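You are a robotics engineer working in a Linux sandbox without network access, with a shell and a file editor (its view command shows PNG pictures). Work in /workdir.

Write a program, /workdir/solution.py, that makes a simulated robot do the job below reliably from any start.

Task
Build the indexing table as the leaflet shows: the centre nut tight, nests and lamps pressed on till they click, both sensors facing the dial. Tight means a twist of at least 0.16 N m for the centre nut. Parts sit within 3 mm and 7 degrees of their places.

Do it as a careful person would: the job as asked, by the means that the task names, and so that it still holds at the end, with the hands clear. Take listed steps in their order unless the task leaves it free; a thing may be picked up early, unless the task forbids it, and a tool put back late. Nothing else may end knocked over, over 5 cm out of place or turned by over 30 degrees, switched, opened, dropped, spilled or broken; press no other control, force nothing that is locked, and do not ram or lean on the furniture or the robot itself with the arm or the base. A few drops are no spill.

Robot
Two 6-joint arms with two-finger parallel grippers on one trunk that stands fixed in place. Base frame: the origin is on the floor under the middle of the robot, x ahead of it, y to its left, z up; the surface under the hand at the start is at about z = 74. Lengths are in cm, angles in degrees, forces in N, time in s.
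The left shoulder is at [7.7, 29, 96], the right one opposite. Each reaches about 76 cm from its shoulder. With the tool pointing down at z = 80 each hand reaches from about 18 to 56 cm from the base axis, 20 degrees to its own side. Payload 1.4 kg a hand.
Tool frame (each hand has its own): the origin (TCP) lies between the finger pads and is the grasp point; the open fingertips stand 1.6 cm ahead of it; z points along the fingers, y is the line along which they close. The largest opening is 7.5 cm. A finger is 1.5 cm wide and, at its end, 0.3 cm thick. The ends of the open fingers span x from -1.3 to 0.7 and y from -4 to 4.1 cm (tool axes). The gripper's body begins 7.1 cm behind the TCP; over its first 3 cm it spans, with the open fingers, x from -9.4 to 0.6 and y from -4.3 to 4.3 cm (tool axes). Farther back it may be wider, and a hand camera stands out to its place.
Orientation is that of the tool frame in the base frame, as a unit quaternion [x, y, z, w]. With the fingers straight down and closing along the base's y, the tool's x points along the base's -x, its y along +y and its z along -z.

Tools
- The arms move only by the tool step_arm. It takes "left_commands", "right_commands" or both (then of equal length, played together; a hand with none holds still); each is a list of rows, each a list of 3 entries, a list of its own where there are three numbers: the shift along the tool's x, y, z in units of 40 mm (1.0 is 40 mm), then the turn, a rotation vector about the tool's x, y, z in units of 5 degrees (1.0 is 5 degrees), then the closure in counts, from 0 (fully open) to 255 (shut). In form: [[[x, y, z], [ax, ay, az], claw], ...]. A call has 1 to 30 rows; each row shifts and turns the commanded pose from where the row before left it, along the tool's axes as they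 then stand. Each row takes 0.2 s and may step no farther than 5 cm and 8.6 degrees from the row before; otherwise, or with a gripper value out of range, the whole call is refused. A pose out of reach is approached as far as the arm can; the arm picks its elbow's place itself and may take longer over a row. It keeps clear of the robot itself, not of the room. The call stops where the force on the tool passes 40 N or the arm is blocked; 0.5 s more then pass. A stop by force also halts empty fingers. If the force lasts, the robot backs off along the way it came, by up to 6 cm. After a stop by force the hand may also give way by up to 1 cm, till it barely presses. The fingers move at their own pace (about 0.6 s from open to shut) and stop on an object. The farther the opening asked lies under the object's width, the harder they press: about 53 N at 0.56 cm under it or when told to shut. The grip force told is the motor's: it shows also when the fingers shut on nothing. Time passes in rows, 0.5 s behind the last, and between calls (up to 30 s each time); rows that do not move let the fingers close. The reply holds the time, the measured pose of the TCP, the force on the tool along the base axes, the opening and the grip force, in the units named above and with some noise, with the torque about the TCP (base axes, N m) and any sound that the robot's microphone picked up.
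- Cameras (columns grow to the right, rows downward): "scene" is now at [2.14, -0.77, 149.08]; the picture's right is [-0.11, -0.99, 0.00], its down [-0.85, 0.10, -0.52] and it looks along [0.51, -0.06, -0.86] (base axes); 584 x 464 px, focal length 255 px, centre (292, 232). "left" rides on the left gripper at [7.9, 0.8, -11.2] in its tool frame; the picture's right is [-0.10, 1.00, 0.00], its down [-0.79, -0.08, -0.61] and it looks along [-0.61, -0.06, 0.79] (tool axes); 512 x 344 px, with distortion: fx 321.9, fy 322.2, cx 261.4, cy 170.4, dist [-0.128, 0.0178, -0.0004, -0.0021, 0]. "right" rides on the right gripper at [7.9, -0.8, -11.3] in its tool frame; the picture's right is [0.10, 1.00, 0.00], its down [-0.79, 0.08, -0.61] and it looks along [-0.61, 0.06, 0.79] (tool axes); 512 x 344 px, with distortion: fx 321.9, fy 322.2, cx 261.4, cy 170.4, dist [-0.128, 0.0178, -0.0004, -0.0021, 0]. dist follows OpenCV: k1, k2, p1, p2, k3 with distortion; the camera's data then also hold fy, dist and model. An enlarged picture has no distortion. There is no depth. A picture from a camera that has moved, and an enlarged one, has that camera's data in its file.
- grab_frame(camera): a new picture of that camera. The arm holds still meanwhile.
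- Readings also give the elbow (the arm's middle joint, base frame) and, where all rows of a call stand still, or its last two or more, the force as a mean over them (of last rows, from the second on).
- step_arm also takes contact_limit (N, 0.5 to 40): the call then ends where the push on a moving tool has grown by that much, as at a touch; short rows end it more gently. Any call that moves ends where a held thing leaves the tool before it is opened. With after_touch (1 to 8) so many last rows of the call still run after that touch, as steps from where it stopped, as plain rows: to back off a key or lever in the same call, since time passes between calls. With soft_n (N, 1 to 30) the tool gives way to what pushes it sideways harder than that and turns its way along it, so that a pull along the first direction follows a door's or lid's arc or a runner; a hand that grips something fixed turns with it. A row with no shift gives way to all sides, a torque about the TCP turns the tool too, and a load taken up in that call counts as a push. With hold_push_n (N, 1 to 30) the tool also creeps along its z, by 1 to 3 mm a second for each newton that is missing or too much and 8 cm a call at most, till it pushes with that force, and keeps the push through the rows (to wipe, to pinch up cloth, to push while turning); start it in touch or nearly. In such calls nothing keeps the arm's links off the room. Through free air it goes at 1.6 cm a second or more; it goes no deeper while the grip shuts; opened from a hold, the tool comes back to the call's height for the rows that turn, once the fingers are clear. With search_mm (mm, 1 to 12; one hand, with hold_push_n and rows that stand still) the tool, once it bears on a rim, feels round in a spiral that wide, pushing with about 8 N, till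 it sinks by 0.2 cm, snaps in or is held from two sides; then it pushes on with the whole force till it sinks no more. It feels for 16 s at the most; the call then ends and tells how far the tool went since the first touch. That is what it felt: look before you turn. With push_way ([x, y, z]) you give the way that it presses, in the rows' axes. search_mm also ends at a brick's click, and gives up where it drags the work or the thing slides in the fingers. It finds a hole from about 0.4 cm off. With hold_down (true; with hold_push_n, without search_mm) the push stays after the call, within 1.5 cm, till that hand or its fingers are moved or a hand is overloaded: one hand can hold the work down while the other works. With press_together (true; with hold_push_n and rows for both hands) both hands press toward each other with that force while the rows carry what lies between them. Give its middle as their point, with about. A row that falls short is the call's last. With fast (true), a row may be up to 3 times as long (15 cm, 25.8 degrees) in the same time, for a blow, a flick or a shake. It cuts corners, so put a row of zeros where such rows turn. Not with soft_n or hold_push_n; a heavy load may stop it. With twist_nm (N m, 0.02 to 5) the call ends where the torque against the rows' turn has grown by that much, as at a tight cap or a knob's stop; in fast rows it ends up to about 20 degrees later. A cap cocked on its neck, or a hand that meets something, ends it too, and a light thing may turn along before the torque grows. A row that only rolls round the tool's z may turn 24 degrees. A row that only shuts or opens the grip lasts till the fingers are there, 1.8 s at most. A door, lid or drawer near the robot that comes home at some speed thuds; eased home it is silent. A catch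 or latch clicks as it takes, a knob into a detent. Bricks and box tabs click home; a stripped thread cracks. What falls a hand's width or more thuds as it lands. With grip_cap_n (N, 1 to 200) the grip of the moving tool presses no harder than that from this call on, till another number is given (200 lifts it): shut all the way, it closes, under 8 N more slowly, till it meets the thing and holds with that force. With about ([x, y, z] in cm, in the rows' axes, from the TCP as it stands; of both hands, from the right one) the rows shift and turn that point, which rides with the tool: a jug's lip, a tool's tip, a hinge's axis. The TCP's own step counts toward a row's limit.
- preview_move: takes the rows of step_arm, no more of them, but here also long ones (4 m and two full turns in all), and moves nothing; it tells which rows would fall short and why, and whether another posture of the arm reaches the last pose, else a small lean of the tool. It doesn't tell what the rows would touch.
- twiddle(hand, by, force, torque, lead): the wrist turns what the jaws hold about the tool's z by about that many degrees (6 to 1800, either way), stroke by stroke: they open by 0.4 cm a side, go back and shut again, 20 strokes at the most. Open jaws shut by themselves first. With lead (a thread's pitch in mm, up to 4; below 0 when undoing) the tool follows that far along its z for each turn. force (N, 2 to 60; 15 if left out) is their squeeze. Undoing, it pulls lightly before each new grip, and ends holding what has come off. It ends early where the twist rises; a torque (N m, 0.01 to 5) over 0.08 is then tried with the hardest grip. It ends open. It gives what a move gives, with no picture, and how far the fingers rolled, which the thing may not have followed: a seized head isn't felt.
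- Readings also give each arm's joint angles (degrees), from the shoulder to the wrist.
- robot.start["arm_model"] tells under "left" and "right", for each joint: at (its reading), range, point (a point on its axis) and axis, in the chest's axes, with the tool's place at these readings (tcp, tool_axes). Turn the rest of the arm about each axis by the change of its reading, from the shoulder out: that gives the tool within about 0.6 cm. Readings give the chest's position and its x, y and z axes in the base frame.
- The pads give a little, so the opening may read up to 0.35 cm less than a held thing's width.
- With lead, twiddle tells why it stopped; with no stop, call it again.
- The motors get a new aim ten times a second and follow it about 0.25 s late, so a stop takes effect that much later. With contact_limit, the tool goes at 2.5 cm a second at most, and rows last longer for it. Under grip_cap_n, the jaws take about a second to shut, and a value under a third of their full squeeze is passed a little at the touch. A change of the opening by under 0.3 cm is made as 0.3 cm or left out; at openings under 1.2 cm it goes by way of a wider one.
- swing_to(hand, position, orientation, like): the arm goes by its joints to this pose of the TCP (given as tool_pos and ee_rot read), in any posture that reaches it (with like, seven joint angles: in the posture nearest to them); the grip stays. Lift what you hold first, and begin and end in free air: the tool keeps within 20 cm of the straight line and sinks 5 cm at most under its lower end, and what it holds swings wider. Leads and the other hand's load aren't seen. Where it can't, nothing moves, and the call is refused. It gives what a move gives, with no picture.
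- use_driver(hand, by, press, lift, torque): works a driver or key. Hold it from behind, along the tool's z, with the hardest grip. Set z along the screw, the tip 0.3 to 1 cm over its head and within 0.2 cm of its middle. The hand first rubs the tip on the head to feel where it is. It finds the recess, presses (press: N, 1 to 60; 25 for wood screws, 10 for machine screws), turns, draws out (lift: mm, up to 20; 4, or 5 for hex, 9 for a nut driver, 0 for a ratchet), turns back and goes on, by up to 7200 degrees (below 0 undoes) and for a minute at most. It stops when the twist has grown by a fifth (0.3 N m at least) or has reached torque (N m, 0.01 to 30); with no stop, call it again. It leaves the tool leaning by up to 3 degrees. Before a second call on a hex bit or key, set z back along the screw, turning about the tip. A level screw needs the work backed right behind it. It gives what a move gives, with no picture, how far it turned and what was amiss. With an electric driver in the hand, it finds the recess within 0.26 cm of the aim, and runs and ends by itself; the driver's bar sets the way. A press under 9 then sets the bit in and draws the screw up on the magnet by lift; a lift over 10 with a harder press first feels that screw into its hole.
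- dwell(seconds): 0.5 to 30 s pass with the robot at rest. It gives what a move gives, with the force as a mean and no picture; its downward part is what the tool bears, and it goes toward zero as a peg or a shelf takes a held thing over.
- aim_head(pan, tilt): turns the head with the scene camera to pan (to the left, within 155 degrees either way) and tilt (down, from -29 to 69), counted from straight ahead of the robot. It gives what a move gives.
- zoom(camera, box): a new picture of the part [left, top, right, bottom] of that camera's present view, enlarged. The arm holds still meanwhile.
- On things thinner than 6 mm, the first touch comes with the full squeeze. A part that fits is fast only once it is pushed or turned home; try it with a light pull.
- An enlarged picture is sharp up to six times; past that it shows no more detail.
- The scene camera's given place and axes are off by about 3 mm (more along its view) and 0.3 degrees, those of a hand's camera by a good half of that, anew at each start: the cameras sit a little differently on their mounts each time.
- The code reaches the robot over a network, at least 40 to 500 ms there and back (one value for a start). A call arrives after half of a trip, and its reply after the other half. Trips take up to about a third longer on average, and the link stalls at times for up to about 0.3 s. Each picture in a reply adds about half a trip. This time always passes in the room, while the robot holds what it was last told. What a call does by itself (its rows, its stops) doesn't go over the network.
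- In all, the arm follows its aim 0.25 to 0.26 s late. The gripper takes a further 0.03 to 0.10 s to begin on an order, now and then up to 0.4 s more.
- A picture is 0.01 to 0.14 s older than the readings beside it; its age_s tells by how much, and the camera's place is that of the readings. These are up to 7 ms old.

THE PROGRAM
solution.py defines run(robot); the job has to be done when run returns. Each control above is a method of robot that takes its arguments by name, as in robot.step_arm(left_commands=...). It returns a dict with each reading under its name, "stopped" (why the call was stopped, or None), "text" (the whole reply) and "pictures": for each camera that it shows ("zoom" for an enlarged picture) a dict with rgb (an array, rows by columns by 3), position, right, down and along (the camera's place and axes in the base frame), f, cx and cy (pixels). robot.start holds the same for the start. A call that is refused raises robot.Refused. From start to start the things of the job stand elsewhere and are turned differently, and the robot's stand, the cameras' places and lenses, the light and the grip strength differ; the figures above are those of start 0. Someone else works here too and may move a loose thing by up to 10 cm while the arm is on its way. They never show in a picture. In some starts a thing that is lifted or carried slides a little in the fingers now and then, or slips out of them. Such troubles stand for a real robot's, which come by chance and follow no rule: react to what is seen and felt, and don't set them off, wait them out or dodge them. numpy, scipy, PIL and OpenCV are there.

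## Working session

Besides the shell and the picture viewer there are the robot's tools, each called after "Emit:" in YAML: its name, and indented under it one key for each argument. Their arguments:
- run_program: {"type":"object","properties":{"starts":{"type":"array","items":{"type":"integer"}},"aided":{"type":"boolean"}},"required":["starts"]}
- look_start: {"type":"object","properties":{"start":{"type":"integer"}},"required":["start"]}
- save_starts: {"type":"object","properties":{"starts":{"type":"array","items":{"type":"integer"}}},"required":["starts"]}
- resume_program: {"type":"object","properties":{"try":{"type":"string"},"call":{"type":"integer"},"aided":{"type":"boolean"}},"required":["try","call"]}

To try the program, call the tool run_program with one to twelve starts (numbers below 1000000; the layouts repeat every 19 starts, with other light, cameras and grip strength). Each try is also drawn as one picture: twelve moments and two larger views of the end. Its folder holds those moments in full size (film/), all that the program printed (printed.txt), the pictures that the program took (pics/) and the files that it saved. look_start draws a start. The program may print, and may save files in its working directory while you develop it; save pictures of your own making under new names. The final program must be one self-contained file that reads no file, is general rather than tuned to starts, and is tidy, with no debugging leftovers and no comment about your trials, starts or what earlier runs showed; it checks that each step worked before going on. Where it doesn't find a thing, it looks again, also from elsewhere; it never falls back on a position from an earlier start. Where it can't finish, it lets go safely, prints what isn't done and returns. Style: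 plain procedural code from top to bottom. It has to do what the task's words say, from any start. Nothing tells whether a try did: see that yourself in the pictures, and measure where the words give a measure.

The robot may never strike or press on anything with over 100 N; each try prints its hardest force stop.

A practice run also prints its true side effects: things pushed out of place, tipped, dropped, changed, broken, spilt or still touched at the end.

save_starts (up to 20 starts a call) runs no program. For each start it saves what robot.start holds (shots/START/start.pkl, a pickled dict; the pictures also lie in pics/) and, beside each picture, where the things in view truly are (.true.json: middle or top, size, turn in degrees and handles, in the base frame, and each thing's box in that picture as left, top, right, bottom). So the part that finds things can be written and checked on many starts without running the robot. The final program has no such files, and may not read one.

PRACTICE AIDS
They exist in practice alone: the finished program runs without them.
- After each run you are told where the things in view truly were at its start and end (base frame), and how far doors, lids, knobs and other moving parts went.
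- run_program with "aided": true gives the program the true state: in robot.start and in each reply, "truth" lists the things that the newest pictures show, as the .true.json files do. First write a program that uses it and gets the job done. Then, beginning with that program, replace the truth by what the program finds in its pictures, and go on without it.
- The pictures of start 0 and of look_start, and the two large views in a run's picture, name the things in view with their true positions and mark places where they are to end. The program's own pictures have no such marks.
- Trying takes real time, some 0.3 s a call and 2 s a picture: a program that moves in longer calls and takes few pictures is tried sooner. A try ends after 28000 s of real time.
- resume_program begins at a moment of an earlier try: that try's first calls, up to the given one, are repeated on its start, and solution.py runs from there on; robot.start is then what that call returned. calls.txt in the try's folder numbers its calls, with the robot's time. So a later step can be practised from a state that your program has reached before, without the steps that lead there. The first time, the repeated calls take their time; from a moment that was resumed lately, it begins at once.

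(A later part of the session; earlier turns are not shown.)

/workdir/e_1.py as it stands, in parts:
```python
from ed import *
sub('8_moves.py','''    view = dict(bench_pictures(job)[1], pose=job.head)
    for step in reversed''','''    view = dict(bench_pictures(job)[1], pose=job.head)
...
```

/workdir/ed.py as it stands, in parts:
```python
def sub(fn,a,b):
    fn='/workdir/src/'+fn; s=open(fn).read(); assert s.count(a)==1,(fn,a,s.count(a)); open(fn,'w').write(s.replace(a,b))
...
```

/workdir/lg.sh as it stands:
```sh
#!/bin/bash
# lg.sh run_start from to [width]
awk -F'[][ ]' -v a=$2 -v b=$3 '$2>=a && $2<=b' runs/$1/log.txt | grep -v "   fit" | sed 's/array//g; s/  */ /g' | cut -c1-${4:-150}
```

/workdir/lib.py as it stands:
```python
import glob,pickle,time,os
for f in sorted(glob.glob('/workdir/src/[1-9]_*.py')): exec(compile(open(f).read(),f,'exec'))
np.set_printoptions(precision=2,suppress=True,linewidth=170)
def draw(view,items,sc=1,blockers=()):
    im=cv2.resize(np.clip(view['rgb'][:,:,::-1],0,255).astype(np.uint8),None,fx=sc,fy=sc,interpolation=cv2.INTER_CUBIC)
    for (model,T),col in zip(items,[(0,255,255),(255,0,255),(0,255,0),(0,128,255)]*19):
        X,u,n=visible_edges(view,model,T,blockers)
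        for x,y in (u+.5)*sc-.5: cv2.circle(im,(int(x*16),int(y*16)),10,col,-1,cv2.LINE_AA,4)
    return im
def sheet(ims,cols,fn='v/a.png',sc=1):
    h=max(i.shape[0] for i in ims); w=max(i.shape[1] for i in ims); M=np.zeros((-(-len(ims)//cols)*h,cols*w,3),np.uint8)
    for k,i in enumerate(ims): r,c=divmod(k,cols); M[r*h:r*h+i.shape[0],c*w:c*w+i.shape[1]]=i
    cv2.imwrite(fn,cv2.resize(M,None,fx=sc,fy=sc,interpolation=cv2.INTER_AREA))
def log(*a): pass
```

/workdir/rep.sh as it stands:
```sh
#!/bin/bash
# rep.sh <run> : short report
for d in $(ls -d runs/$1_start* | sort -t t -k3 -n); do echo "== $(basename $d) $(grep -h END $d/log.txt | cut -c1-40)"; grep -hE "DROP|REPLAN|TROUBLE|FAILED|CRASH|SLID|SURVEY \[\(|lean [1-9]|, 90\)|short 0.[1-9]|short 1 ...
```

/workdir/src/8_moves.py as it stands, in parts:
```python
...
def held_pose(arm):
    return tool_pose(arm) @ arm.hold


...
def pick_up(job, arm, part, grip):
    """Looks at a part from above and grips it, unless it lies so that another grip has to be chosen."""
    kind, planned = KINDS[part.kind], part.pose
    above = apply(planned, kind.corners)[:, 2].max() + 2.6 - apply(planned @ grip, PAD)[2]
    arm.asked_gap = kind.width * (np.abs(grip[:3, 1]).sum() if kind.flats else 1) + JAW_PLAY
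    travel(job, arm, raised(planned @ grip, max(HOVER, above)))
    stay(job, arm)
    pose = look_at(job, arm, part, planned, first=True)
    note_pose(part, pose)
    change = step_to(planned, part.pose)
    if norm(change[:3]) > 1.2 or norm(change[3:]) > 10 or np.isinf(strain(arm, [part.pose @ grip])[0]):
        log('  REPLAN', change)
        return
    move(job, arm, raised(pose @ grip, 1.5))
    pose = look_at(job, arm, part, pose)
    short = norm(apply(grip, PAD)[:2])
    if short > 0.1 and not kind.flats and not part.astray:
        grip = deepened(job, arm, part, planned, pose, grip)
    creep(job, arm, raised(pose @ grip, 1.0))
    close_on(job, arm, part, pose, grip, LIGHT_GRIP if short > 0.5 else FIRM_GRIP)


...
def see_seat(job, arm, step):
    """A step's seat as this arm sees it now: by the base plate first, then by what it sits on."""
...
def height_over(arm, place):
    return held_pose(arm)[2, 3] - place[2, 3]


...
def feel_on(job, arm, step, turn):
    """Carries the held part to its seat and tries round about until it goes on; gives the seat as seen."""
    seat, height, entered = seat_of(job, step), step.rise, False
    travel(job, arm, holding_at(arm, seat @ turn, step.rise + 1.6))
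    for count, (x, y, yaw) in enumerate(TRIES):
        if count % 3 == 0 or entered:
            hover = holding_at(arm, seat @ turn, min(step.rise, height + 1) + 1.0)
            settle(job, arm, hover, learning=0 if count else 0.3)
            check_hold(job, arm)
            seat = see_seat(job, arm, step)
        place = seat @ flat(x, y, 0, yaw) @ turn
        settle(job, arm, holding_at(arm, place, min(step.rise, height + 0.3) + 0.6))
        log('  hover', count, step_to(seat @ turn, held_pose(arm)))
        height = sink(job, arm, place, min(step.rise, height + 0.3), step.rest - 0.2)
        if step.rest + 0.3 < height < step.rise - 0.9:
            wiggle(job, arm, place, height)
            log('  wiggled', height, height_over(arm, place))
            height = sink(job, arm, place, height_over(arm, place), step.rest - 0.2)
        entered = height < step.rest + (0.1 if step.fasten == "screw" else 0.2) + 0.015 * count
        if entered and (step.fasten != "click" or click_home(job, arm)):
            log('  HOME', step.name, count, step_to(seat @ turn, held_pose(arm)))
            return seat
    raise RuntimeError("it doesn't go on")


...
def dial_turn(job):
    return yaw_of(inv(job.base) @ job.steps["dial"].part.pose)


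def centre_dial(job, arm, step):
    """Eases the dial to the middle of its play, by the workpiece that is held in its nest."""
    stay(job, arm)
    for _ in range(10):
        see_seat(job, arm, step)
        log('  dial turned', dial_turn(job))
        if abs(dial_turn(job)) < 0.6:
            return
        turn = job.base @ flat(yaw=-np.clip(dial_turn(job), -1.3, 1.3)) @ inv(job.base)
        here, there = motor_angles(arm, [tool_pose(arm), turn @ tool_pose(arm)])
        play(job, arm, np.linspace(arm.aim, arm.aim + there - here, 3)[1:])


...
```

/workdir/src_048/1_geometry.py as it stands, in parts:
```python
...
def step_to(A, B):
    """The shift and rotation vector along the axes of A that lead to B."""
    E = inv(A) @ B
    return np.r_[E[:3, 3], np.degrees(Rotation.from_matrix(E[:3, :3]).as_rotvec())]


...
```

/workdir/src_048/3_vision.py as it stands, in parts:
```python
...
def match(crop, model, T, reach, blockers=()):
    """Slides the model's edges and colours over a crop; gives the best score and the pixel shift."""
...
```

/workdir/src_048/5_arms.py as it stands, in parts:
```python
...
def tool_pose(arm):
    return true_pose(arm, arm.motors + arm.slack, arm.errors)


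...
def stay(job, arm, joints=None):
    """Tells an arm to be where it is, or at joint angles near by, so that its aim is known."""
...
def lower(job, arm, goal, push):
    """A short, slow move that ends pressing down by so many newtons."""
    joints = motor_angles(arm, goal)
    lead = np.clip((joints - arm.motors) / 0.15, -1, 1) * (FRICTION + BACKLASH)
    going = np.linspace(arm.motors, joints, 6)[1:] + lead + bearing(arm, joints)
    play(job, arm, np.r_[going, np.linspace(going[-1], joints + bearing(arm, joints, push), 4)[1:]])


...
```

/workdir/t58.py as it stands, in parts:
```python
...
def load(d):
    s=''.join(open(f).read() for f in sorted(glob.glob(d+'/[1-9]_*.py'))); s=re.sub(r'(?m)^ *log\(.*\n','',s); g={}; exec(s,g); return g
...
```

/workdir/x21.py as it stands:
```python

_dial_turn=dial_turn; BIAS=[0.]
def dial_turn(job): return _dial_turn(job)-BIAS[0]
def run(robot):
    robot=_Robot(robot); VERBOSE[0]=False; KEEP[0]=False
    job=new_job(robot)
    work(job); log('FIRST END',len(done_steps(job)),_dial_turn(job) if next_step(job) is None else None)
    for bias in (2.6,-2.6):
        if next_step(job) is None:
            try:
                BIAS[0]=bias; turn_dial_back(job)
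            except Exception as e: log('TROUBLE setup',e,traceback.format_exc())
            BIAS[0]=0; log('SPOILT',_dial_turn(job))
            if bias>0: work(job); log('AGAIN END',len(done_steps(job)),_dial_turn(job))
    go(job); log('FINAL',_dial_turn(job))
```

```bash
cd /workdir && python3 - <<'EOF'
from ed import *
sub('8_moves.py','''    stay(job, arm)
    for _ in range(10):
        see_seat''','''    stay(job, arm)
    for _ in range(13):
        see_seat''')
EOF
cat src/1_geometry.py src/2_shapes.py; cat build.py t58.py
```

```text
"""Builds the indexing table of the leaflet with two arms and three cameras.

The head camera finds the base plate and the loose parts. Each arm is calibrated against the
base plate with its own camera. Every part is then measured on the bench, in the fingers and on
its seat by fitting a model of its edges to the hand camera's pictures.

Lengths are in cm and angles in degrees. A pose is a 4 x 4 matrix in the base frame.
"""
from collections import Counter
from contextlib import suppress
from types import SimpleNamespace

import cv2
import numpy as np
from scipy.ndimage import maximum_filter1d
from scipy.optimize import least_squares
from scipy.spatial import ConvexHull
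from scipy.spatial.transform import Rotation

cv2.setNumThreads(1)


def require(condition, trouble):
    """Breaks off what is being done, so that the robot can look round and begin it again."""
    if not condition:
        raise RuntimeError(trouble)


# ---------------------------------------------------------------- geometry

def rot(axis, degrees):
    """Rotation about x, y or z; a list of angles gives a stack of matrices."""
    angle = np.radians(np.asarray(degrees, float))
    i, j = {"x": (1, 2), "y": (2, 0), "z": (0, 1)}[axis]
    R = np.tile(np.eye(3), angle.shape + (1, 1))
    R[..., i, i] = R[..., j, j] = np.cos(angle)
    R[..., j, i] = np.sin(angle)
    R[..., i, j] = -np.sin(angle)
    return R


def frame(place=(0, 0, 0), R=np.eye(3)):
    T = np.tile(np.eye(4), np.broadcast_shapes(np.shape(place)[:-1], R.shape[:-2]) + (1, 1))
    T[..., :3, :3] = R
    T[..., :3, 3] = place
    return T


def flat(x=0, y=0, z=0, yaw=0):
    return frame((x, y, z), rot("z", yaw))


def raised(T, height):
    return flat(z=height) @ T


def apply(T, points):
    return np.asarray(points, float) @ T[:3, :3].T + T[:3, 3]


def inv(T):
    return np.linalg.inv(T)


def nudged(T, step):
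    """The pose after a shift and a rotation vector along its own axes."""
    return T @ frame(step[:3], Rotation.from_rotvec(np.radians(step[3:])).as_matrix())


def step_to(A, B):
    """The shift and rotation vector along the axes of A that lead to B."""
    E = inv(A) @ B
    return np.r_[E[:3, 3], np.degrees(Rotation.from_matrix(E[:3, :3]).as_rotvec())]


def yaw_of(T):
    return np.degrees(np.arctan2(T[1, 0], T[0, 0]))


def lean_of(T):
    return np.degrees(np.arccos(np.clip(T[2, 2], -1, 1)))


def wrapped(angle, period=360):
    return (angle + period / 2) % period - period / 2


def norm(vector):
    return np.linalg.norm(vector, axis=-1)


# ---------------------------------------------------------------- shapes of the things

BENCH_Z = 74.0
PLATE_HEIGHT = 2.6
PLATE_Z = BENCH_Z + PLATE_HEIGHT
QUARTERS = (0, 90, 180, 270)


def arc(centre, radius, start, end, count):
    angle = np.radians(np.linspace(start, end, count))
    return np.add(centre, radius * np.c_[np.cos(angle), np.sin(angle)])


def rectangle(width, depth):
    return np.array([[1, -1], [1, 1], [-1, 1], [-1, -1]]) * [width / 2, depth / 2]


def prism(outline, z0, z1, colour, pose=np.eye(4), lines="tfs", bevels=(0, 0), slop=0, convex=True):
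    """A prism with bevels at its foot and top, whose edges are sharp to within slop.

    lines tells which edges show: those of its top (T: only in outline), foot, sides and dome.
    """
    side = np.roll(outline, -1, 0) - outline
    normal = side[:, ::-1] * [1, -1] / norm(side)[:, None]
    counts = np.clip(np.round(norm(side) / 0.23), 1, 30).astype(int)
    owner = np.repeat(np.arange(len(outline)), counts)
    share = np.concatenate([(np.arange(n) + 0.5) / n for n in counts])
    planes = np.r_[np.c_[normal, np.zeros(len(normal)), -(normal * outline).sum(1)],
                   [[0, 0, 1, -z1], [0, 0, -1, z0]]]
    corners = np.array([np.c_[outline, np.full(len(outline), z)] for z in (z0, z1)])
    return dict(outline=outline, normal=normal, corners=corners, z=(z0, z1), colour=colour, pose=pose,
                points=outline[owner] + side[owner] * share[:, None], outward=normal[owner], lines=lines,
                bevels=bevels, slop=slop, planes=planes if convex and z1 > z0 else None)


def cylinder(diameter, z0, z1, colour, pose=np.eye(4), lines="tfs", bevels=(0, 0), slop=0):
    sides = int(np.clip(12 * diameter + 6.5, 16, 72))
    outline = arc((0, 0), diameter / 2 / np.cos(np.pi / sides), 0, 360, sides + 1)[:-1]
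    return dict(prism(outline, z0, z1, colour, pose, lines, bevels, slop), radius=diameter / 2)


def block(width, z0, z1, colour, pose=np.eye(4), lines="tfs", bevels=(0, 0), corner=0):
    outline = rectangle(width, width)
    if corner:
        cut = [outline + (np.roll(outline, way, 0) - outline) * corner / width for way in (1, -1)]
        outline = np.stack(cut, 1).reshape(-1, 2)
    return prism(outline, z0, z1, colour, pose, lines, bevels)


def hole(diameter, z, pose=np.eye(4), slop=0):
    return cylinder(diameter, z, z, None, pose, "t", slop=slop)


def upturned(height):
    return frame((0, 0, height), rot("y", 180))


def placed(model, T):
    return [dict(solid, pose=T @ solid["pose"]) for solid in model]


def corners_of(model):
    return np.vstack([apply(solid["pose"], solid["corners"]).reshape(-1, 3) for solid in model])


def cut_angle(radius, other, apart=7.0):
    """Half the angle of the arc that another circle cuts from a circle."""
    return np.degrees(np.arccos((apart ** 2 + radius ** 2 - other ** 2) / (2 * apart * radius)))


def base_model():
    middle, lamp = flat(1.5, -2), flat(8.5, -12.5)
    model = [prism(rectangle(21.4, 28.4), -0.6, 0, "grey", middle, "t", (0, 0.03)),
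             prism(rectangle(20.8, 27.8), -PLATE_HEIGHT, -0.6, None, middle, "")]
    model += [hole(0.9, 0, middle @ flat(x, y), 0.03) for x, y in rectangle(19, 26)]
    model += [cylinder(1.2, 0, 6.5, None, bevels=(0, 0.12)), cylinder(0.75, 6.5, 7.7, None, lines="ts", slop=0.04),
              cylinder(1.2, 0, 1.2, None, flat(0, -7)), block(0.85, 1.2, 3.3, None, flat(0, -7), "ts", (0, 0.1)),
              block(1.4, 0, 1.5, None, flat(9.6, 0), bevels=(0, 0.15)),
              block(1.4, 0, 1.5, None, flat(0, 9.6), bevels=(0, 0.15)),
              cylinder(3.4, 0, 1.4, "black", lamp, "Tfs"), cylinder(1.75, 1.4, 2.1, "black", lamp, "Ts", (0, 0.12))]
    return model


def crank_model():
    bite, rim = cut_angle(5.07, 3.78), cut_angle(3.78, 5.07)
    disc = np.r_[arc((0, 0), 3.78, rim, 360 - rim, 48)[:-1], arc((7, 0), 5.07, 180 + bite, 180 - bite, 14)[:-1]]
    return [cylinder(7.56, 0, 0.6, "red", lines="f"), cylinder(1.58, 0, 0.6, "red", flat(4.95, 0)),
            prism(rectangle(2, 1.58), 0, 0.6, "red", flat(3.95, 0), ""),
            prism(disc, 0.6, 1.38, "red", lines="t", convex=False), cylinder(0.72, 0.6, 1.42, None, flat(4.95, 0)),
            cylinder(2.56, 1.38, 2.8, "red"), block(0.88, 2.8, 2.8, None, lines="t")]


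def star_model():
    bite = cut_angle(3.87, 4.95)
    slot = np.array([[4.93, -0.43], [1.72, -0.43], [1.72, 0.43], [4.93, 0.43]]) @ rot("z", 45)[:2, :2].T
    quarter = np.r_[arc((7, 0), 3.87, 180 + bite, 180 - bite, 14), slot]
    outline = np.vstack([quarter @ rot("z", turn)[:2, :2].T for turn in QUARTERS])
    return [prism(outline, 0, 0.8, "blue", lines="t", convex=False), cylinder(3.18, 0.8, 2.6, "blue"),
            block(2.18, 2.6, 3.3, "blue"), cylinder(1.8, 3.3, 3.6, "blue", lines="ts"), hole(1.24, 3.6, slop=0.03)]


def dial_model():
    pegs = [cylinder(1.34, 0.6, 1.2, "grey", flat(yaw=turn) @ flat(5.35), bevels=(0, 0.05)) for turn in QUARTERS]
    return [cylinder(14.8, 0, 0.6, "grey"), *pegs, cylinder(4.16, 0.6, 2.2, "grey"), hole(1.22, 2.2)]


def nut_model():
    return [cylinder(1.75, 0, 0.47, "black", lines="fs"), cylinder(2.965, 0.47, 1.6, "black", slop=0.04),
            hole(0.88, 1.6, slop=0.05), hole(0.88, 0, upturned(0), 0.05)]


def post_model():
    """Its faces are mirrors, which look grey only where they face up."""
    sides = [(6.2, flat(yaw=turn) @ frame((1.4, 0, 3.1), rot("y", 90))) for turn in QUARTERS]
    mirrors = [dict(prism(rectangle(length, 2.8), 0, 0, "grey", pose, ""), mirror=True)
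               for length, pose in [(2.8, flat(z=6.2)), *sides]]
    return [block(2.79, 0, 6.2, None, corner=0.1), block(1.38, 6.2, 7.2, None, bevels=(0, 0.17)), *mirrors]


def post_marks():
    """The peg and the socket, with the body that hides one of them."""
    body, peg = post_model()[:2]
    return [dict(body, lines=""), peg, block(1.45, 0, 0, None, lines="f")]


def sensor_model():
    lens = frame((0, 0, 1.8), rot("y", 90))
    return [block(2.6, 0, 2.7, "orange", bevels=(0.03, 0.03), corner=0.11), cylinder(1.38, 1.3, 2.2, "black", lens),
            cylinder(0.35, 2.7, 2.76, "green", flat(-0.65), "t", slop=0.03), block(1.45, 0, 0, None, lines="f")]


def sensor_marks():
    """The seam round its body, its light and its socket."""
    seam = dict(block(2.6, 1.08, 1.09, None, lines="f"), slop=0.03)
    return [block(2.6, 0, 2.7, None, lines=""), seam, *sensor_model()[2:]]


def lamp_model(colour):
    model = [cylinder(3.39, 0, 0.98, "black", lines="fs", slop=0.01),
             cylinder(3.4, 0.98, 3.26, colour, lines="f" if colour == "red" else "ft"),
             cylinder(3.465, 1.3, 3.0, colour, lines="s", slop=0.03)]
    if colour == "red":
        return model + [dict(cylinder(2.6, 3.26, 4.0, colour, lines="d", slop=0.03), span=3.43)]
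    return model + [cylinder(1.75, 3.26, 3.98, "black", bevels=(0, 0.03))]


def ring_model(diameter, height, bore, colour, bevels, slop):
    return [cylinder(diameter, 0, height, colour, bevels=bevels), hole(bore, height, slop=slop)]


def kind_of(model, width, tips, weight, turn=0, flats=0, alike=(), marks=()):
    """What is known of a kind of part.

    width: across it where it is gripped; tips: the usual and the greatest height of the fingertips
    over its foot; weight: in N; turn: the angle after which it looks the same again (0: it is round);
    flats: the angle between the ways in which the jaws can take it (0: any way);
    alike: other poses, in its own frame, in which its body fills the same place; marks: small edges
    that tell these apart from close by.
    """
    corners = corners_of(model)
    return SimpleNamespace(model=model, width=width, tips=tips, weight=weight, turn=turn, flats=flats,
                           alike=alike, marks=list(marks), corners=corners, height=corners[:, 2].max(),
                           radius=norm(corners[:, :2]).max())


BASE = base_model()
KINDS = {
    "dial": kind_of(dial_model(), 4.16, (1.0, 1.4), 3.0, turn=90),
    "crank": kind_of(crank_model(), 2.56, (1.7, 2.0), 0.6, turn=360),
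    "star wheel": kind_of(star_model(), 3.18, (1.2, 1.8), 0.6, turn=90),
    "post": kind_of(post_model(), 2.8, (4.8, 5.2), 1.0, turn=90, flats=90, alike=[upturned(6.2)], marks=post_marks()),
    "sensor": kind_of(sensor_model(), 2.6, (0.9, 1.8), 0.3, turn=360, flats=180, marks=sensor_marks(),
                      alike=flat(z=1.35) @ frame(R=Rotation.create_group("O").as_matrix()) @ flat(z=-1.35)),
    "green lamp": kind_of(lamp_model("green"), 3.4, (1.3, 2.5), 0.3),
    "red lamp": kind_of(lamp_model("red"), 3.4, (1.3, 2.6), 0.3),
    "nest": kind_of([cylinder(3.77, 0, 1.92, "black", lines="Tfs", bevels=(0.06, 0.05))], 3.8, (0.65, 1.2), 0.2,
                    alike=[upturned(1.92)], marks=[hole(1.45, 0, upturned(0), 0.05)]),
    "nut": kind_of(nut_model(), 3.0, (0.55, 0.95), 0.2, alike=[upturned(2.07)],
                   marks=[hole(size, 0, upturned(0), 0.03) for size in (0.88, 1.78)]),
    **{shade + " workpiece": kind_of(ring_model(3.0, 2.4, 2.0, shade, (0.09, 0.04), 0), 3.0, (1.4, 1.7), 0.2,
                                     alike=[upturned(2.4)], marks=[hole(2.0, 2.4)])
       for shade in ("blue", "green", "yellow", "red")},
    "tall bush": kind_of(ring_model(2.8, 1.8, 1.35, "yellow", (0.03, 0.05), 0.06), 2.8, (0.6, 1.1), 0.3),
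    "short bush": kind_of(ring_model(2.8, 1.2, 1.3, "white", (0.03, 0.03), 0.06), 2.8, (0.35, 0.6), 0.1),
}
# usage: build.py [exp.py [checkpoint.pkl]]  -> solution.py   (no args: clean build, log(...) lines stripped)
import sys,glob,base64,re
s=''.join(open(f).read() for f in sorted(glob.glob('/workdir/src/[1-9]_*.py')))
if len(sys.argv)>1:
    s+=open('/workdir/devhooks.py').read()
    if len(sys.argv)>2: s+='BLOB=%r\n'%base64.b64encode(open(sys.argv[2],'rb').read())
    s+=open(sys.argv[1]).read()
else: s=re.sub(r'(?m)^ *log\(.*\n','',s)
open('/workdir/solution.py','w').write(s.rstrip('\n')+'\n'); compile(s,'solution','exec')
import glob,re,numpy as np
def load(d):
    s=''.join(open(f).read() for f in sorted(glob.glob(d+'/[1-9]_*.py'))); s=re.sub(r'(?m)^ *log\(.*\n','',s); g={}; exec(s,g); return g
a,b=load('src_039'),load('src')
for k in ('GRIP_TILTS','GRIP_ROLLS','GRIP_HEIGHTS','GRIP_SHORTS','FINGER_POINTS'): print(k,np.allclose(a[k],b[k]))
for k in a['KINDS']: assert np.allclose(a['KINDS'][k].corners,b['KINDS'][k].corners)
import ast
t=ast.parse(open('solution.py').read())
names=[n.id for n in ast.walk(t) if isinstance(n,ast.Name) and isinstance(n.ctx,ast.Load)]
for n in t.body:
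    if isinstance(n,ast.FunctionDef):
        if n.name not in names: print('unused fn',n.name)
        loads={x.id for x in ast.walk(n) if isinstance(x,ast.Name) and isinstance(x.ctx,ast.Load)}
        for x in ast.walk(n):
            if isinstance(x,ast.Name) and isinstance(x.ctx,ast.Store) and x.id not in loads and x.id!='_': print('unused var',n.name,x.id)
            if isinstance(x,ast.arg) and x.arg not in loads: print('unused arg',n.name,x.arg)
    if isinstance(n,ast.Assign):
        for x in ast.walk(n.targets[0]):
            if isinstance(x,ast.Name) and x.id not in names: print('unused const',x.id)
```

```bash
cd /workdir && ./rep.sh 049 170 12
```

```text
== 049_start282 [1197 1914] FIRST END 20 -0.528
[1297 2016] AGAIN END 20 0.19
[1406 2127] END 20 real 1817.319
[80 117] CARRY red lamp -> (([ 50., -41.]), 0) right tilt 61.5 short 0.9 slant 0.0 cost 32.458 from [ 79.16 -26.88 74. ] lean 0
[234 383] TROUBLE star wheel it slipped out of the fingers 
[247 389] SURVEY [('star wheel', ([40.26, 30.02, 74. ]), False)]
[726 1187] CARRY nest -> (([ 41., -40.]), 0) right tilt 57.0 short 0.9 slant 0.0 cost 19.367 from [70.02 -0.8 74. ] lean 0
[752 1238] hold 0.444 54 [ 0.26 0.04 0.17 -0.06 0.14 -0. ] 0.971 SLID
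[1173 1888] hold 0.441 68 [-0.05 0.09 0. 0.01 -4.88 -0. ] 0.786 SLID
== 049_start286 [1033 1623] FIRST END 20 -0.581
[1134 1730] AGAIN END 20 -0.53
[1242 1844] END 20 real 1541.795
[583 933] hold 0.542 48 [ 0.1 -0. 0.07 -0.03 0.6 0. ] 0.944 SLID
[617 992] hold 0.556 54 [ 0.1 -0.05 0.06 0.04 0.03 0. ] 0.907 SLID
[775 1237] hold 0.742 89 [-0.04 -0.07 0.04 0.03 -0.39 0. ] 0.855 SLID
[843 1342] hold 0.631 111 [-0.16 -0.01 0.19 0. 3.99 0.04] 0.76 SLID
[888 1417] REPLAN [ 0.27 -1.32 0. -0. -0. -0.59]
[1009 1598] hold 0.729 70 [-0.07 0.08 0.04 0.02 -3.28 -0. ] 0.923 SLID
== 049_start287 [1151 1913] FIRST END 20 0.157
[1247 2020] AGAIN END 20 0.855
[1354 2138] END 20 real 1754.781
[70 102] hold 0.679 56 [ 0.15 -0.03 0.03 -0.06 0.53 -0. ] 0.979 SLID
[167 282] hold 0.234 235 [ 0.01 0. -0.39 -0.02 -0.83 0.24] 0.747 SLID
[201 342] hold 0.337 309 [-0.06 -0.02 -0.36 0.05 -0.48 -2.04] 0.798 SLID
[962 1606] hold 0.653 121 [ 0.03 0.03 -0.22 0.03 -1.09 -0. ] 0.911 SLID
[1027 1725] hold 0.503 145 [ 0.18 0.05 0.38 0.03 0.74 -0. ] 0.651 SLID
[1125 1885] hold 0.739 69 [-0.1 0.03 0.01 0.01 -3.19 -0. ] 0.879 SLID
== 049_start288 [966 1375] FIRST END 20 0.397
[1067 1468] AGAIN END 20 0.051
[1174 1565] END 20 real 1476.894
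[549 813] hold 0.453 53 [ 0.07 0.02 0.21 -0. 0.1 -0. ] 0.961 SLID
[703 1027] hold 0.826 86 [-0.12 -0.06 0.13 -0.07 0.28 0. ] 0.941 SLID
[940 1352] hold 0.735 68 [-0.03 0.04 -0.01 0.01 -3.18 -0. ] 0.914 SLID
== 049_start289 [1092 1514] FIRST END 20 0.183
[1200 1608] AGAIN END 20 0.01
[1316 1710] END 20 real 1479.949
[78 93] TROUBLE tall bush it slipped out of the fingers 
[94 102] SURVEY [('tall bush', ([32.36, -3.27, 74. ]), False)]
[109 138] TROUBLE tall bush it slipped out of the fingers 
[125 147] SURVEY [('tall bush', ([32.7 , -3.08, 74. ]), False)]
[320 443] hold 0.821 78 [ 0.3 0.03 -0.04 -0. 0.02 0. ] 0.929 SLID
[559 808] hold 0.51 49 [ 0.07 0.01 0.12 -0.02 -0.63 0. ] 0.955 SLID
[634 907] hold 0.653 49 [ 0.01 -0.01 0.14 0.06 1.03 0. ] 0.973 SLID
[900 1256] hold 0.669 145 [-0.02 -0.04 0.07 -0.14 0.84 0.01] 0.781 SLID
[1033 1449] hold 0.402 132 [ 0.01 0.05 0.19 -0.08 -0.07 -0. ] 0.76 SLID
[1066 1492] hold 0.768 69 [-0.03 0.06 0.02 0.02 -2.62 -0. ] 0.926 SLID
== 049_start290 [1015 1762] FIRST END 20 0.089
[1123 1900] AGAIN END 20 0.033
[1223 2031] END 20 real 1630.374
[893 1566] hold 0.497 143 [ 0.01 0.02 -0.45 0. -3.88 -0.01] 0.914 SLID
[989 1734] hold 0.791 67 [-0.02 0.04 0.02 0.02 -3.06 -0. ] 0.914 SLID
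== 049_start291 [1111 2035] FIRST END 20 0.131
[1204 2156] AGAIN END 20 0.288
[1303 2288] END 20 real 1693.166
[694 1299] hold 0.484 93 [-0.01 0.01 0.17 -0.08 0.01 0.01] 0.994 SLID
== 049_start292 [1143 1683] FIRST END 20 0.468
[1246 1788] AGAIN END 20 -0.477
[1362 1904] END 20 real 1642.719
[53 71] TROUBLE tall bush it isn't where it was 
[67 78] SURVEY [('tall bush', ([53.56, 47.14, 74. ]), False)]
[640 956] hold 0.255 51 [ 0.06 0.03 0.32 -0. -0.35 0. ] 0.907 SLID
[720 1067] hold 0.231 91 [ 0.03 0.06 0.16 -0.06 0.45 0. ] 0.986 SLID
[817 1204] hold 0.542 83 [-0.04 0.07 -0.27 -0.02 3.52 -0. ] 0.944 SLID
[895 1309] TROUBLE left post it slipped out of the fingers 
[909 1316] SURVEY [('post', ([37.9, 32. , 74. ]), False)]
== 049_start293 [997 1358] FIRST END 20 0.551
[1096 1446] AGAIN END 20 0.292
[1198 1536] END 20 real 1441.856
[892 1234] TROUBLE green lamp it isn't where it was 
[906 1242] SURVEY [('green lamp', ([ 43.62, -28.82, 74. ]), False)]
[960 1311] hold 0.727 77 [ 0.16 0.02 -0.08 -0.01 -3.3 -0. ] 0.908 SLID
== 049_start294 [1222 1828] FIRST END 20 0.104
[1320 1927] AGAIN END 20 -0.347
[1427 2033] END 20 real 1636.744
[85 136] TROUBLE tall bush it isn't where it was 
[100 147] SURVEY [('tall bush', ([33.44, -4.66, 74. ]), False)]
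[964 1426] hold 0.709 86 [-0.09 0.03 0.09 0.03 -0.58 -0. ] 0.845 SLID
[1078 1623] CARRY sensor -> (([46., 30.]), 0) left tilt 51.0 short 0.3 slant 0.0 cost 10.913 from [68.4 0.51 74. ] lean 0
[1198 1802] hold 0.431 72 [ 0.04 0.02 0.13 0.03 -2.3 0. ] 0.951 SLID
== 049_start295 [1134 1644] FIRST END 20 0.002
[1236 1746] AGAIN END 20 -1.034
[1366 1914] END 20 real 1594.166
[608 927] hold 0.88 50 [ 0.07 0.05 0.03 -0.06 -0.01 -0. ] 1.0 SLID
[768 1152] TROUBLE red workpiece it slipped out of the fingers 
[782 1160] SURVEY [('red workpiece', ([ 56.7 , -17.02, 74. ]), False)]
[902 1334] TROUBLE left post it isn't where it was 
[916 1342] SURVEY [('post', ([68.94, 41.71, 74. ]), False)]
[1110 1621] hold 0.776 67 [-0. 0.05 0.08 0.04 -2.74 -0. ] 0.938 SLID
[1280 1792] TROUBLE setup it doesn't sit right Traceback (most recent call last):
[1292 1801] CARRY red workpiece -> (([38.85, 53.15]), 90) left tilt -120.0 short 0.0 slant 0.0 cost 15.024 from [40.77 2.08 85.03] lean 177
[1295 1820] REPLAN [ -1.09 0.5 0.13 99.54 -39.76 103.48]
[1295 1820] CARRY red workpiece -> (([46.85, 29.15]), 90) left tilt -90.0 short 0.0 slant 0.0 cost 10.895 from [39.67 1.61 84.95] lean 95
[1299 1836] REPLAN [ 1.39 0.1 1.89 48.35 -115.22 -16.61]
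[1299 1836] CARRY red workpiece -> red workpiece right tilt -10.0 short 0.0 slant 0.0 cost 0.368 from [40.92 2.85 83.41] lean 30
== 049_start296 [1011 1763] FIRST END 20 -0.043
[1121 1904] AGAIN END 20 -0.072
[1236 2049] END 20 real 1654.056
[85 136] hold 0.367 79 [ 0.15 -0.05 0.23 0.01 0.06 -0. ] 0.942 SLID
[854 1499] REPLAN [ 0.58 -0.28 0. 0. -0. 1.99]
[859 1509] REPLAN [ -0.2 0.28 0. 0. 0. -89.89]
[864 1521] REPLAN [ 0.07 0.11 0. 0. 0. 88.95]
[981 1721] hold 0.725 69 [-0.08 0.06 -0. 0.02 -3.05 0. ] 0.931 SLID
```

```bash
cd /workdir && ./lg.sh 049_start296 848 885 170 | grep -v "fit " | head -40; ./lg.sh 049_start295 1240 1280 170 | grep -v " fit " | tail -32
```

```text
[848 1486] carrier far post [-0. 0.01 -0.01 -0.01 0.01 -0.41] 0.852 128 yaw 0.263
[849 1486] alike 2.19 [2.19 2.19 1.62]
[849 1486] SEATED far sensor [-0.05 -0.01 -0.02 0.02 0.56 0.32] 0.926 122
[849 1486] checkpoint left_sensor call 849
[849 1486] CARRY sensor -> left sensor left tilt 42.0 short 0.0 slant 0.0 cost 4.804 from [64.13 46.14 74. ] lean 0
[854 1499] look sensor 1.75 [ 0.58 -0.28 0.05 0.06 -0.11 1.99]
[854 1499] alike 2.0 [2. 2. 1.79]
[854 1499] REPLAN [ 0.58 -0.28 0. 0. -0. 1.99]
[854 1499] CARRY sensor -> (([46., 30.]), 0) left tilt 50.0 short 0.0 slant 0.0 cost 5.316 from [64.64 46.54 74. ] lean 0
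[859 1509] look sensor 1.221 [-0.2 0.28 -0.01 0.07 0.01 0.11]
[859 1509] alike 1.387 [1.54 1.4 1.39]
[859 1509] REPLAN [ -0.2 0.28 0. 0. 0. -89.89]
[859 1509] CARRY sensor -> left sensor left tilt 40.0 short 0.0 slant 0.0 cost 3.679 from [64.3 46.47 74. ] lean 0
[864 1521] look sensor 1.594 [ 0.07 0.11 -0.05 0.09 0.11 -1.05]
[864 1521] alike 1.542 [2.12 1.54 1.54]
[864 1521] REPLAN [ 0.07 0.11 0. 0. 0. 88.95]
[864 1521] CARRY sensor -> (([46., 30.]), 0) left tilt 50.0 short 0.0 slant 0.0 cost 5.062 from [64.41 46.55 74. ] lean 0
[869 1533] look sensor 1.237 [-0.12 0.15 -0. 0.09 -0.02 1.17]
[869 1533] alike 1.555 [1.57 1.55 1.55]
[871 1537] look sensor 1.3 [ 0.13 -0.03 0.05 0.26 0.04 -0.62]
[880 1548] look sensor 1.234 [-0.43 -0.04 0.12 0.3 0.01 -5.62]
[880 1548] grip miss [ 0.28 0.52 -0.13]
[885 1554] look sensor 1.822 [-0.48 0.05 0.18 0.28 -0.06 -7.45]
[885 1554] grip miss [ 0.08 0.07 -0.12]
[1241 1759] look red workpiece 1.839 [ 0.03 -0.01 -0.04 0.01 -0.03 -0. ]
[1253 1771] look red workpiece 1.807 [ 0.03 -0.02 0.05 0. -0.05 -0. ]
[1253 1771] grip miss [ 0.04 0.03 -0.01]
[1254 1773] gap 2.86
[1256 1774] carrier dial [-0. 0.03 0.04 0.04 0.02 -0.06] 0.891 330 yaw -1.17
[1256 1774] dial turned 1.511
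[1258 1775] carrier dial [-0. 0.03 0.03 0.03 0.01 -0.13] 0.908 325 yaw -1.302
[1258 1775] dial turned 1.378
[1260 1777] carrier dial [-0. 0.03 0.03 0.03 0.01 -0.1 ] 0.908 325 yaw -1.397
[1260 1777] dial turned 1.283
[1262 1778] carrier dial [-0.01 0.03 0.03 0.02 0. -0.11] 0.91 323 yaw -1.502
[1262 1778] dial turned 1.178
[1264 1780] carrier dial [-0.01 0.03 0.03 0.02 0. -0.07] 0.903 321 yaw -1.569
[1264 1780] dial turned 1.111
[1266 1781] carrier dial [-0.01 0.03 0.03 0.01 0. -0.03] 0.906 310 yaw -1.603
[1266 1781] dial turned 1.077
[1268 1783] carrier dial [-0.01 0.02 0.03 0.01 -0. 0.01] 0.899 308 yaw -1.593
[1268 1783] dial turned 1.087
[1270 1784] carrier dial [-0.01 0.02 0.03 0.01 -0. 0.02] 0.922 308 yaw -1.575
[1270 1784] dial turned 1.105
[1272 1786] carrier dial [-0.01 0.02 0.03 0.01 0.01 0.05] 0.909 307 yaw -1.521
[1272 1786] dial turned 1.159
[1274 1787] carrier dial [-0.01 0.01 0.02 0.01 0. -0.1 ] 0.924 301 yaw -1.624
[1274 1787] dial turned 1.057
[1279 1792] carrier dial [-0.01 0.01 0.01 0.01 0.01 -0.25] 0.715 403 yaw -1.873
[1280 1792] alike 0.126 [0.51 0.13]
[1280 1792] SEATED red workpiece [ -0.07 -0.06 2.29 -0. 179.76 0.38] 0.262 84
[1280 1792] TROUBLE setup it doesn't sit right Traceback (most recent call last):
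[1280 1792] SPOILT -1.793
```

```bash
cd /workdir && cat pf.py; ls runs/049_start295/pics | awk -F_ '{print $1}' | tail -1; python3 pf.py runs/049_start295 4 0.7 1249 1253 1261 1267 1273 1279 1280 1295
```

```text
# pf.py run_dir cols scale calls... : last fit overlay of each call -> v/a.png
import cv2,re,sys
from lib import sheet
d=sys.argv[1]; ims=[]; LL=open(d+'/log.txt').readlines()
for c in sys.argv[4:]:
    L=[l for l in LL if re.match(r'\[%s .* fit '%c,l)]
    if L: ims.append(cv2.imread(d+'/f/%03d.jpg'%int(L[-1].split()[3])))
sheet(ims,int(sys.argv[2]),sc=float(sys.argv[3]))
997
```

View /workdir/v/a.png

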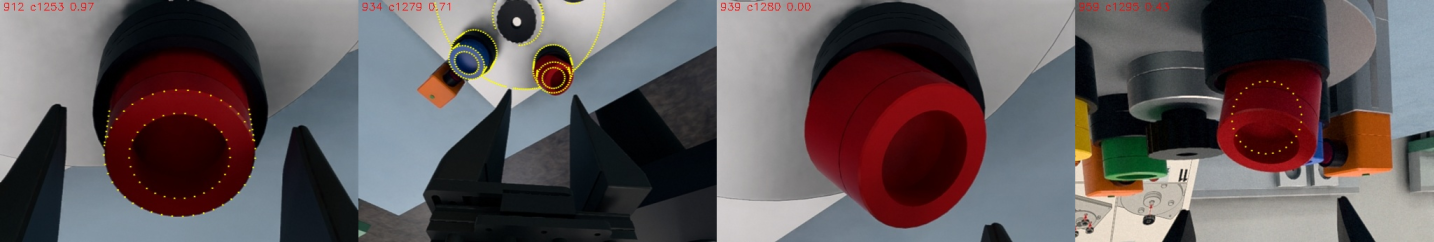

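```bash
cd /workdir && python3 - <<'EOF'
import cv2,glob,numpy as np
from lib import sheet
ims=[]
for c in (1256,1264,1268,1272,1274):
    f=glob.glob('runs/049_start295/pics/%d_*.png'%c)
    print(f)
    if f: ims.append(cv2.imread(f[0])[90:290,150:370])
sheet(ims,5,sc=1.4)
EOF
sed -n 1272,1281p runs/049_start295/calls.txt | cut -c1-250
```

```text
[]
[]
[]
[]
[]
1272 1785.7 s zoom
1273 1787.0 s step_arm
1274 1787.2 s zoom
1275 1788.5 s step_arm
1276 1789.5 s step_arm
1277 1791.0 s step_arm
1278 1792.3 s step_arm
1279 1792.4 s zoom
1280 1792.9 s zoom
1281 1794.0 s step_armTraceback (most recent call last):
  File "<stdin>", line 8, in <module>
  File "/workdir/lib.py", line 11, in sheet
    h=max(i.shape[0] for i in ims); w=max(i.shape[1] for i in ims); M=np.zeros((-(-len(ims)//cols)*h,cols*w,3),np.uint8)
ValueError: max() iterable argument is empty
```

View /workdir/v/a.png

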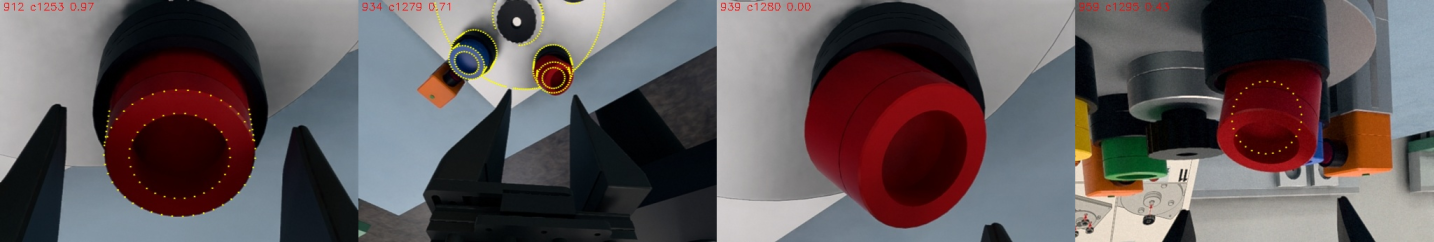

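```bash
cd /workdir && python3 - <<'EOF'
import cv2,glob,re,numpy as np
from lib import sheet
LL=open('runs/049_start295/log.txt').readlines(); ims=[]
for c in (1256,1264,1268,1272,1274):
    L=[l for l in LL if re.match(r'\[%s .* fit '%c,l)]
    ims.append(cv2.imread('runs/049_start295/f/%03d.jpg'%int(L[0].split()[3]))[70:270,170:370])
sheet(ims,5,sc=1.5)
EOF
```

```text
(no output)
```

View /workdir/v/a.png

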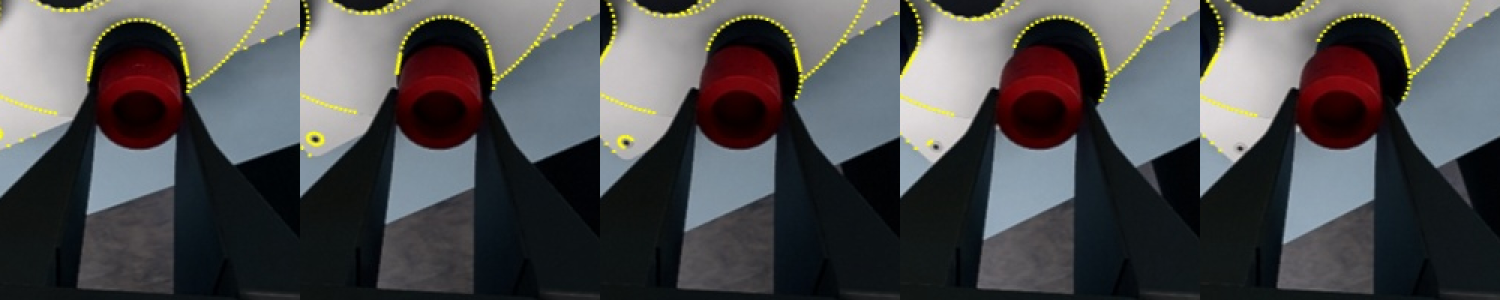

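```bash
cd /workdir && ls runs/049_start295/pics | tail -3; python3 - <<'EOF'
import glob,json,re,numpy as np
np.set_printoptions(precision=2,suppress=True)
def seq(d,calls):
    C=[l.split() for l in open(d+'/calls.txt')]
    fs=sorted(glob.glob(d+'/pics/*.json'),key=lambda f:int(re.findall(r'pics/(\d+)',f)[0]))
    pc=[int(c[0]) for c in C if c[-1] in('zoom','grab_frame')]
    print(len(fs),len(pc),fs[:5])
    byn={int(re.findall(r'pics/(\d+)',f)[0]):f for f in fs}
    for c in calls:
        if c in byn:
            j=json.load(open(byn[c])); j=j.get('camera_data',j); print(c,np.array(j['position']),np.array(j['along']))
seq('runs/049_start295',range(1240,1281))
EOF
```

```text
993_zoom.png
997_zoom.json
997_zoom.png
343 340 ['runs/049_start295/pics/000_left.json', 'runs/049_start295/pics/000_scene.json', 'runs/049_start295/pics/000_right.json', 'runs/049_start295/pics/009_scene.json', 'runs/049_start295/pics/010_zoom.json']
1240 [  2.28  -0.   149.19] [ 0.53 -0.   -0.85]
1243 [ 46.34  -2.1  100.7 ] [-0.5   0.38 -0.77]
1245 [46.39 -2.46 98.54] [-0.5   0.38 -0.78]
1258 [46.48 -2.37 97.13] [-0.5   0.38 -0.78]
1261 [46.43 -2.42 97.17] [-0.5   0.38 -0.78]
1263 [46.27 -2.46 97.26] [-0.49  0.39 -0.78]
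1265 [46.15 -2.58 97.51] [-0.48  0.41 -0.78]
1267 [46.   -2.74 97.53] [-0.47  0.42 -0.77]
1269 [45.94 -2.84 97.51] [-0.47  0.43 -0.77]
1271 [45.83 -2.88 97.43] [-0.46  0.44 -0.77]
1273 [45.64 -2.94 97.38] [-0.45  0.45 -0.77]
1275 [45.59 -2.96 97.42] [-0.44  0.46 -0.77]
1277 [45.49 -3.02 97.4 ] [-0.44  0.46 -0.77]
1279 [45.48 -2.95 97.38] [-0.43  0.47 -0.77]
```

```bash
cd /workdir && cat > t79.py <<'EOF'
import glob,json,re,sys,numpy as np
np.set_printoptions(precision=2,suppress=True,linewidth=200)
for d in sorted(glob.glob('runs/%s_start*'%sys.argv[1])):
    byn={int(re.findall(r'pics/(\d+)',f)[0]):f for f in glob.glob(d+'/pics/*.json')}
    L=[int(l[1:].split()[0]) for l in open(d+'/log.txt') if 'dial turned' in l]
    groups=np.split(L,np.flatnonzero(np.diff(L)>3)+1); out=[]
    for g in groups:
        z=[]
        for c in g:
            f=byn.get(c-1) or byn.get(c)
            if f:
                j=json.load(open(f)); j=j.get('camera_data',j); z.append(np.array(j['position'])[2]+13.7*j['along'][2])
        if len(z)>1: out.append('%.2f(%d)'%(max(z)-z[0],len(z)))
    print(d[-3:],out)
EOF
python3 t79.py 049
```

```text
282 ['0.00(4)', '0.00(4)', '0.00(6)', '0.00(7)']
286 ['0.00(3)', '0.08(4)', '0.00(3)', '0.00(6)']
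287 ['0.00(3)', '0.00(4)', '0.00(5)', '0.00(5)', '0.00(5)']
288 ['10.44(2)', '7.47(3)', '0.31(5)', '0.00(6)', '0.00(8)']
289 ['0.80(3)', '9.18(3)', '0.59(7)', '0.26(9)', '0.00(7)']
290 ['0.00(4)', '0.24(4)', '0.00(5)', '0.00(5)']
291 ['0.00(3)', '0.00(4)', '0.00(4)', '0.00(2)']
292 ['10.79(2)', '0.00(3)', '0.24(6)', '0.02(6)', '0.06(8)']
293 ['0.31(5)', '0.01(3)', '0.00(6)']
294 ['0.00(4)', '0.00(3)', '0.00(2)', '0.00(3)']
295 ['58.76(3)', '0.00(3)', '0.00(7)', '0.42(8)', '50.25(5)']
296 ['0.00(3)', '8.63(3)', '0.03(3)', '0.00(4)', '0.11(6)']
```

```bash
cd /workdir && python3 - <<'EOF'
from ed import *
sub('8_moves.py','''    """Eases the dial to the middle of its play, by the workpiece that is held in its nest."""
    stay(job, arm)
    for _ in range(13):
        see_seat(job, arm, step)
        log('  dial turned', dial_turn(job))
        if abs(dial_turn(job)) < 0.6:
            return
''','''    """Eases the dial to the middle of its play, by the workpiece that is held down in its nest."""
    lower(job, arm, tool_pose(arm), 3)
    for _ in range(13):
        drift = held_pose(arm)[:3, 3] - see_seat(job, arm, step)[:3, 3]
        log('  dial turned', dial_turn(job), drift)
        if abs(dial_turn(job)) < 0.6 or drift[2] > 0.3:
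            return
''')
EOF
sed -n '/^def centre_dial/,/^def check_seated/p' src/8_moves.py
```

```text
def centre_dial(job, arm, step):
    """Eases the dial to the middle of its play, by the workpiece that is held down in its nest."""
    lower(job, arm, tool_pose(arm), 3)
    for _ in range(13):
        drift = held_pose(arm)[:3, 3] - see_seat(job, arm, step)[:3, 3]
        log('  dial turned', dial_turn(job), drift)
        if abs(dial_turn(job)) < 0.6 or drift[2] > 0.3:
            return
        turn = job.base @ flat(yaw=-np.clip(dial_turn(job), -1.3, 1.3)) @ inv(job.base)
        here, there = motor_angles(arm, [tool_pose(arm), turn @ tool_pose(arm)])
        play(job, arm, np.linspace(arm.aim, arm.aim + there - here, 3)[1:])


def check_seated(job, arm, step):
```

```bash
cd /workdir && python3 - <<'EOF'
from ed import *
sub('8_moves.py','''        drift = held_pose(arm)[:3, 3] - see_seat(job, arm, step)[:3, 3]
        log('  dial turned', dial_turn(job), drift)
        if abs(dial_turn(job)) < 0.6 or drift[2] > 0.3:
''','''        seat = see_seat(job, arm, step)
        log('  dial turned', dial_turn(job), step_to(seat, held_pose(arm))[:3])
        if abs(dial_turn(job)) < 0.6 or height_over(arm, seat) > 0.35:
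''')
EOF
sed -i 's/for bias in (2.6,-2.6)/for bias in (2.4,-2.4)/' x21.py; python3 build.py x21.py
```

```text
(no output)
```

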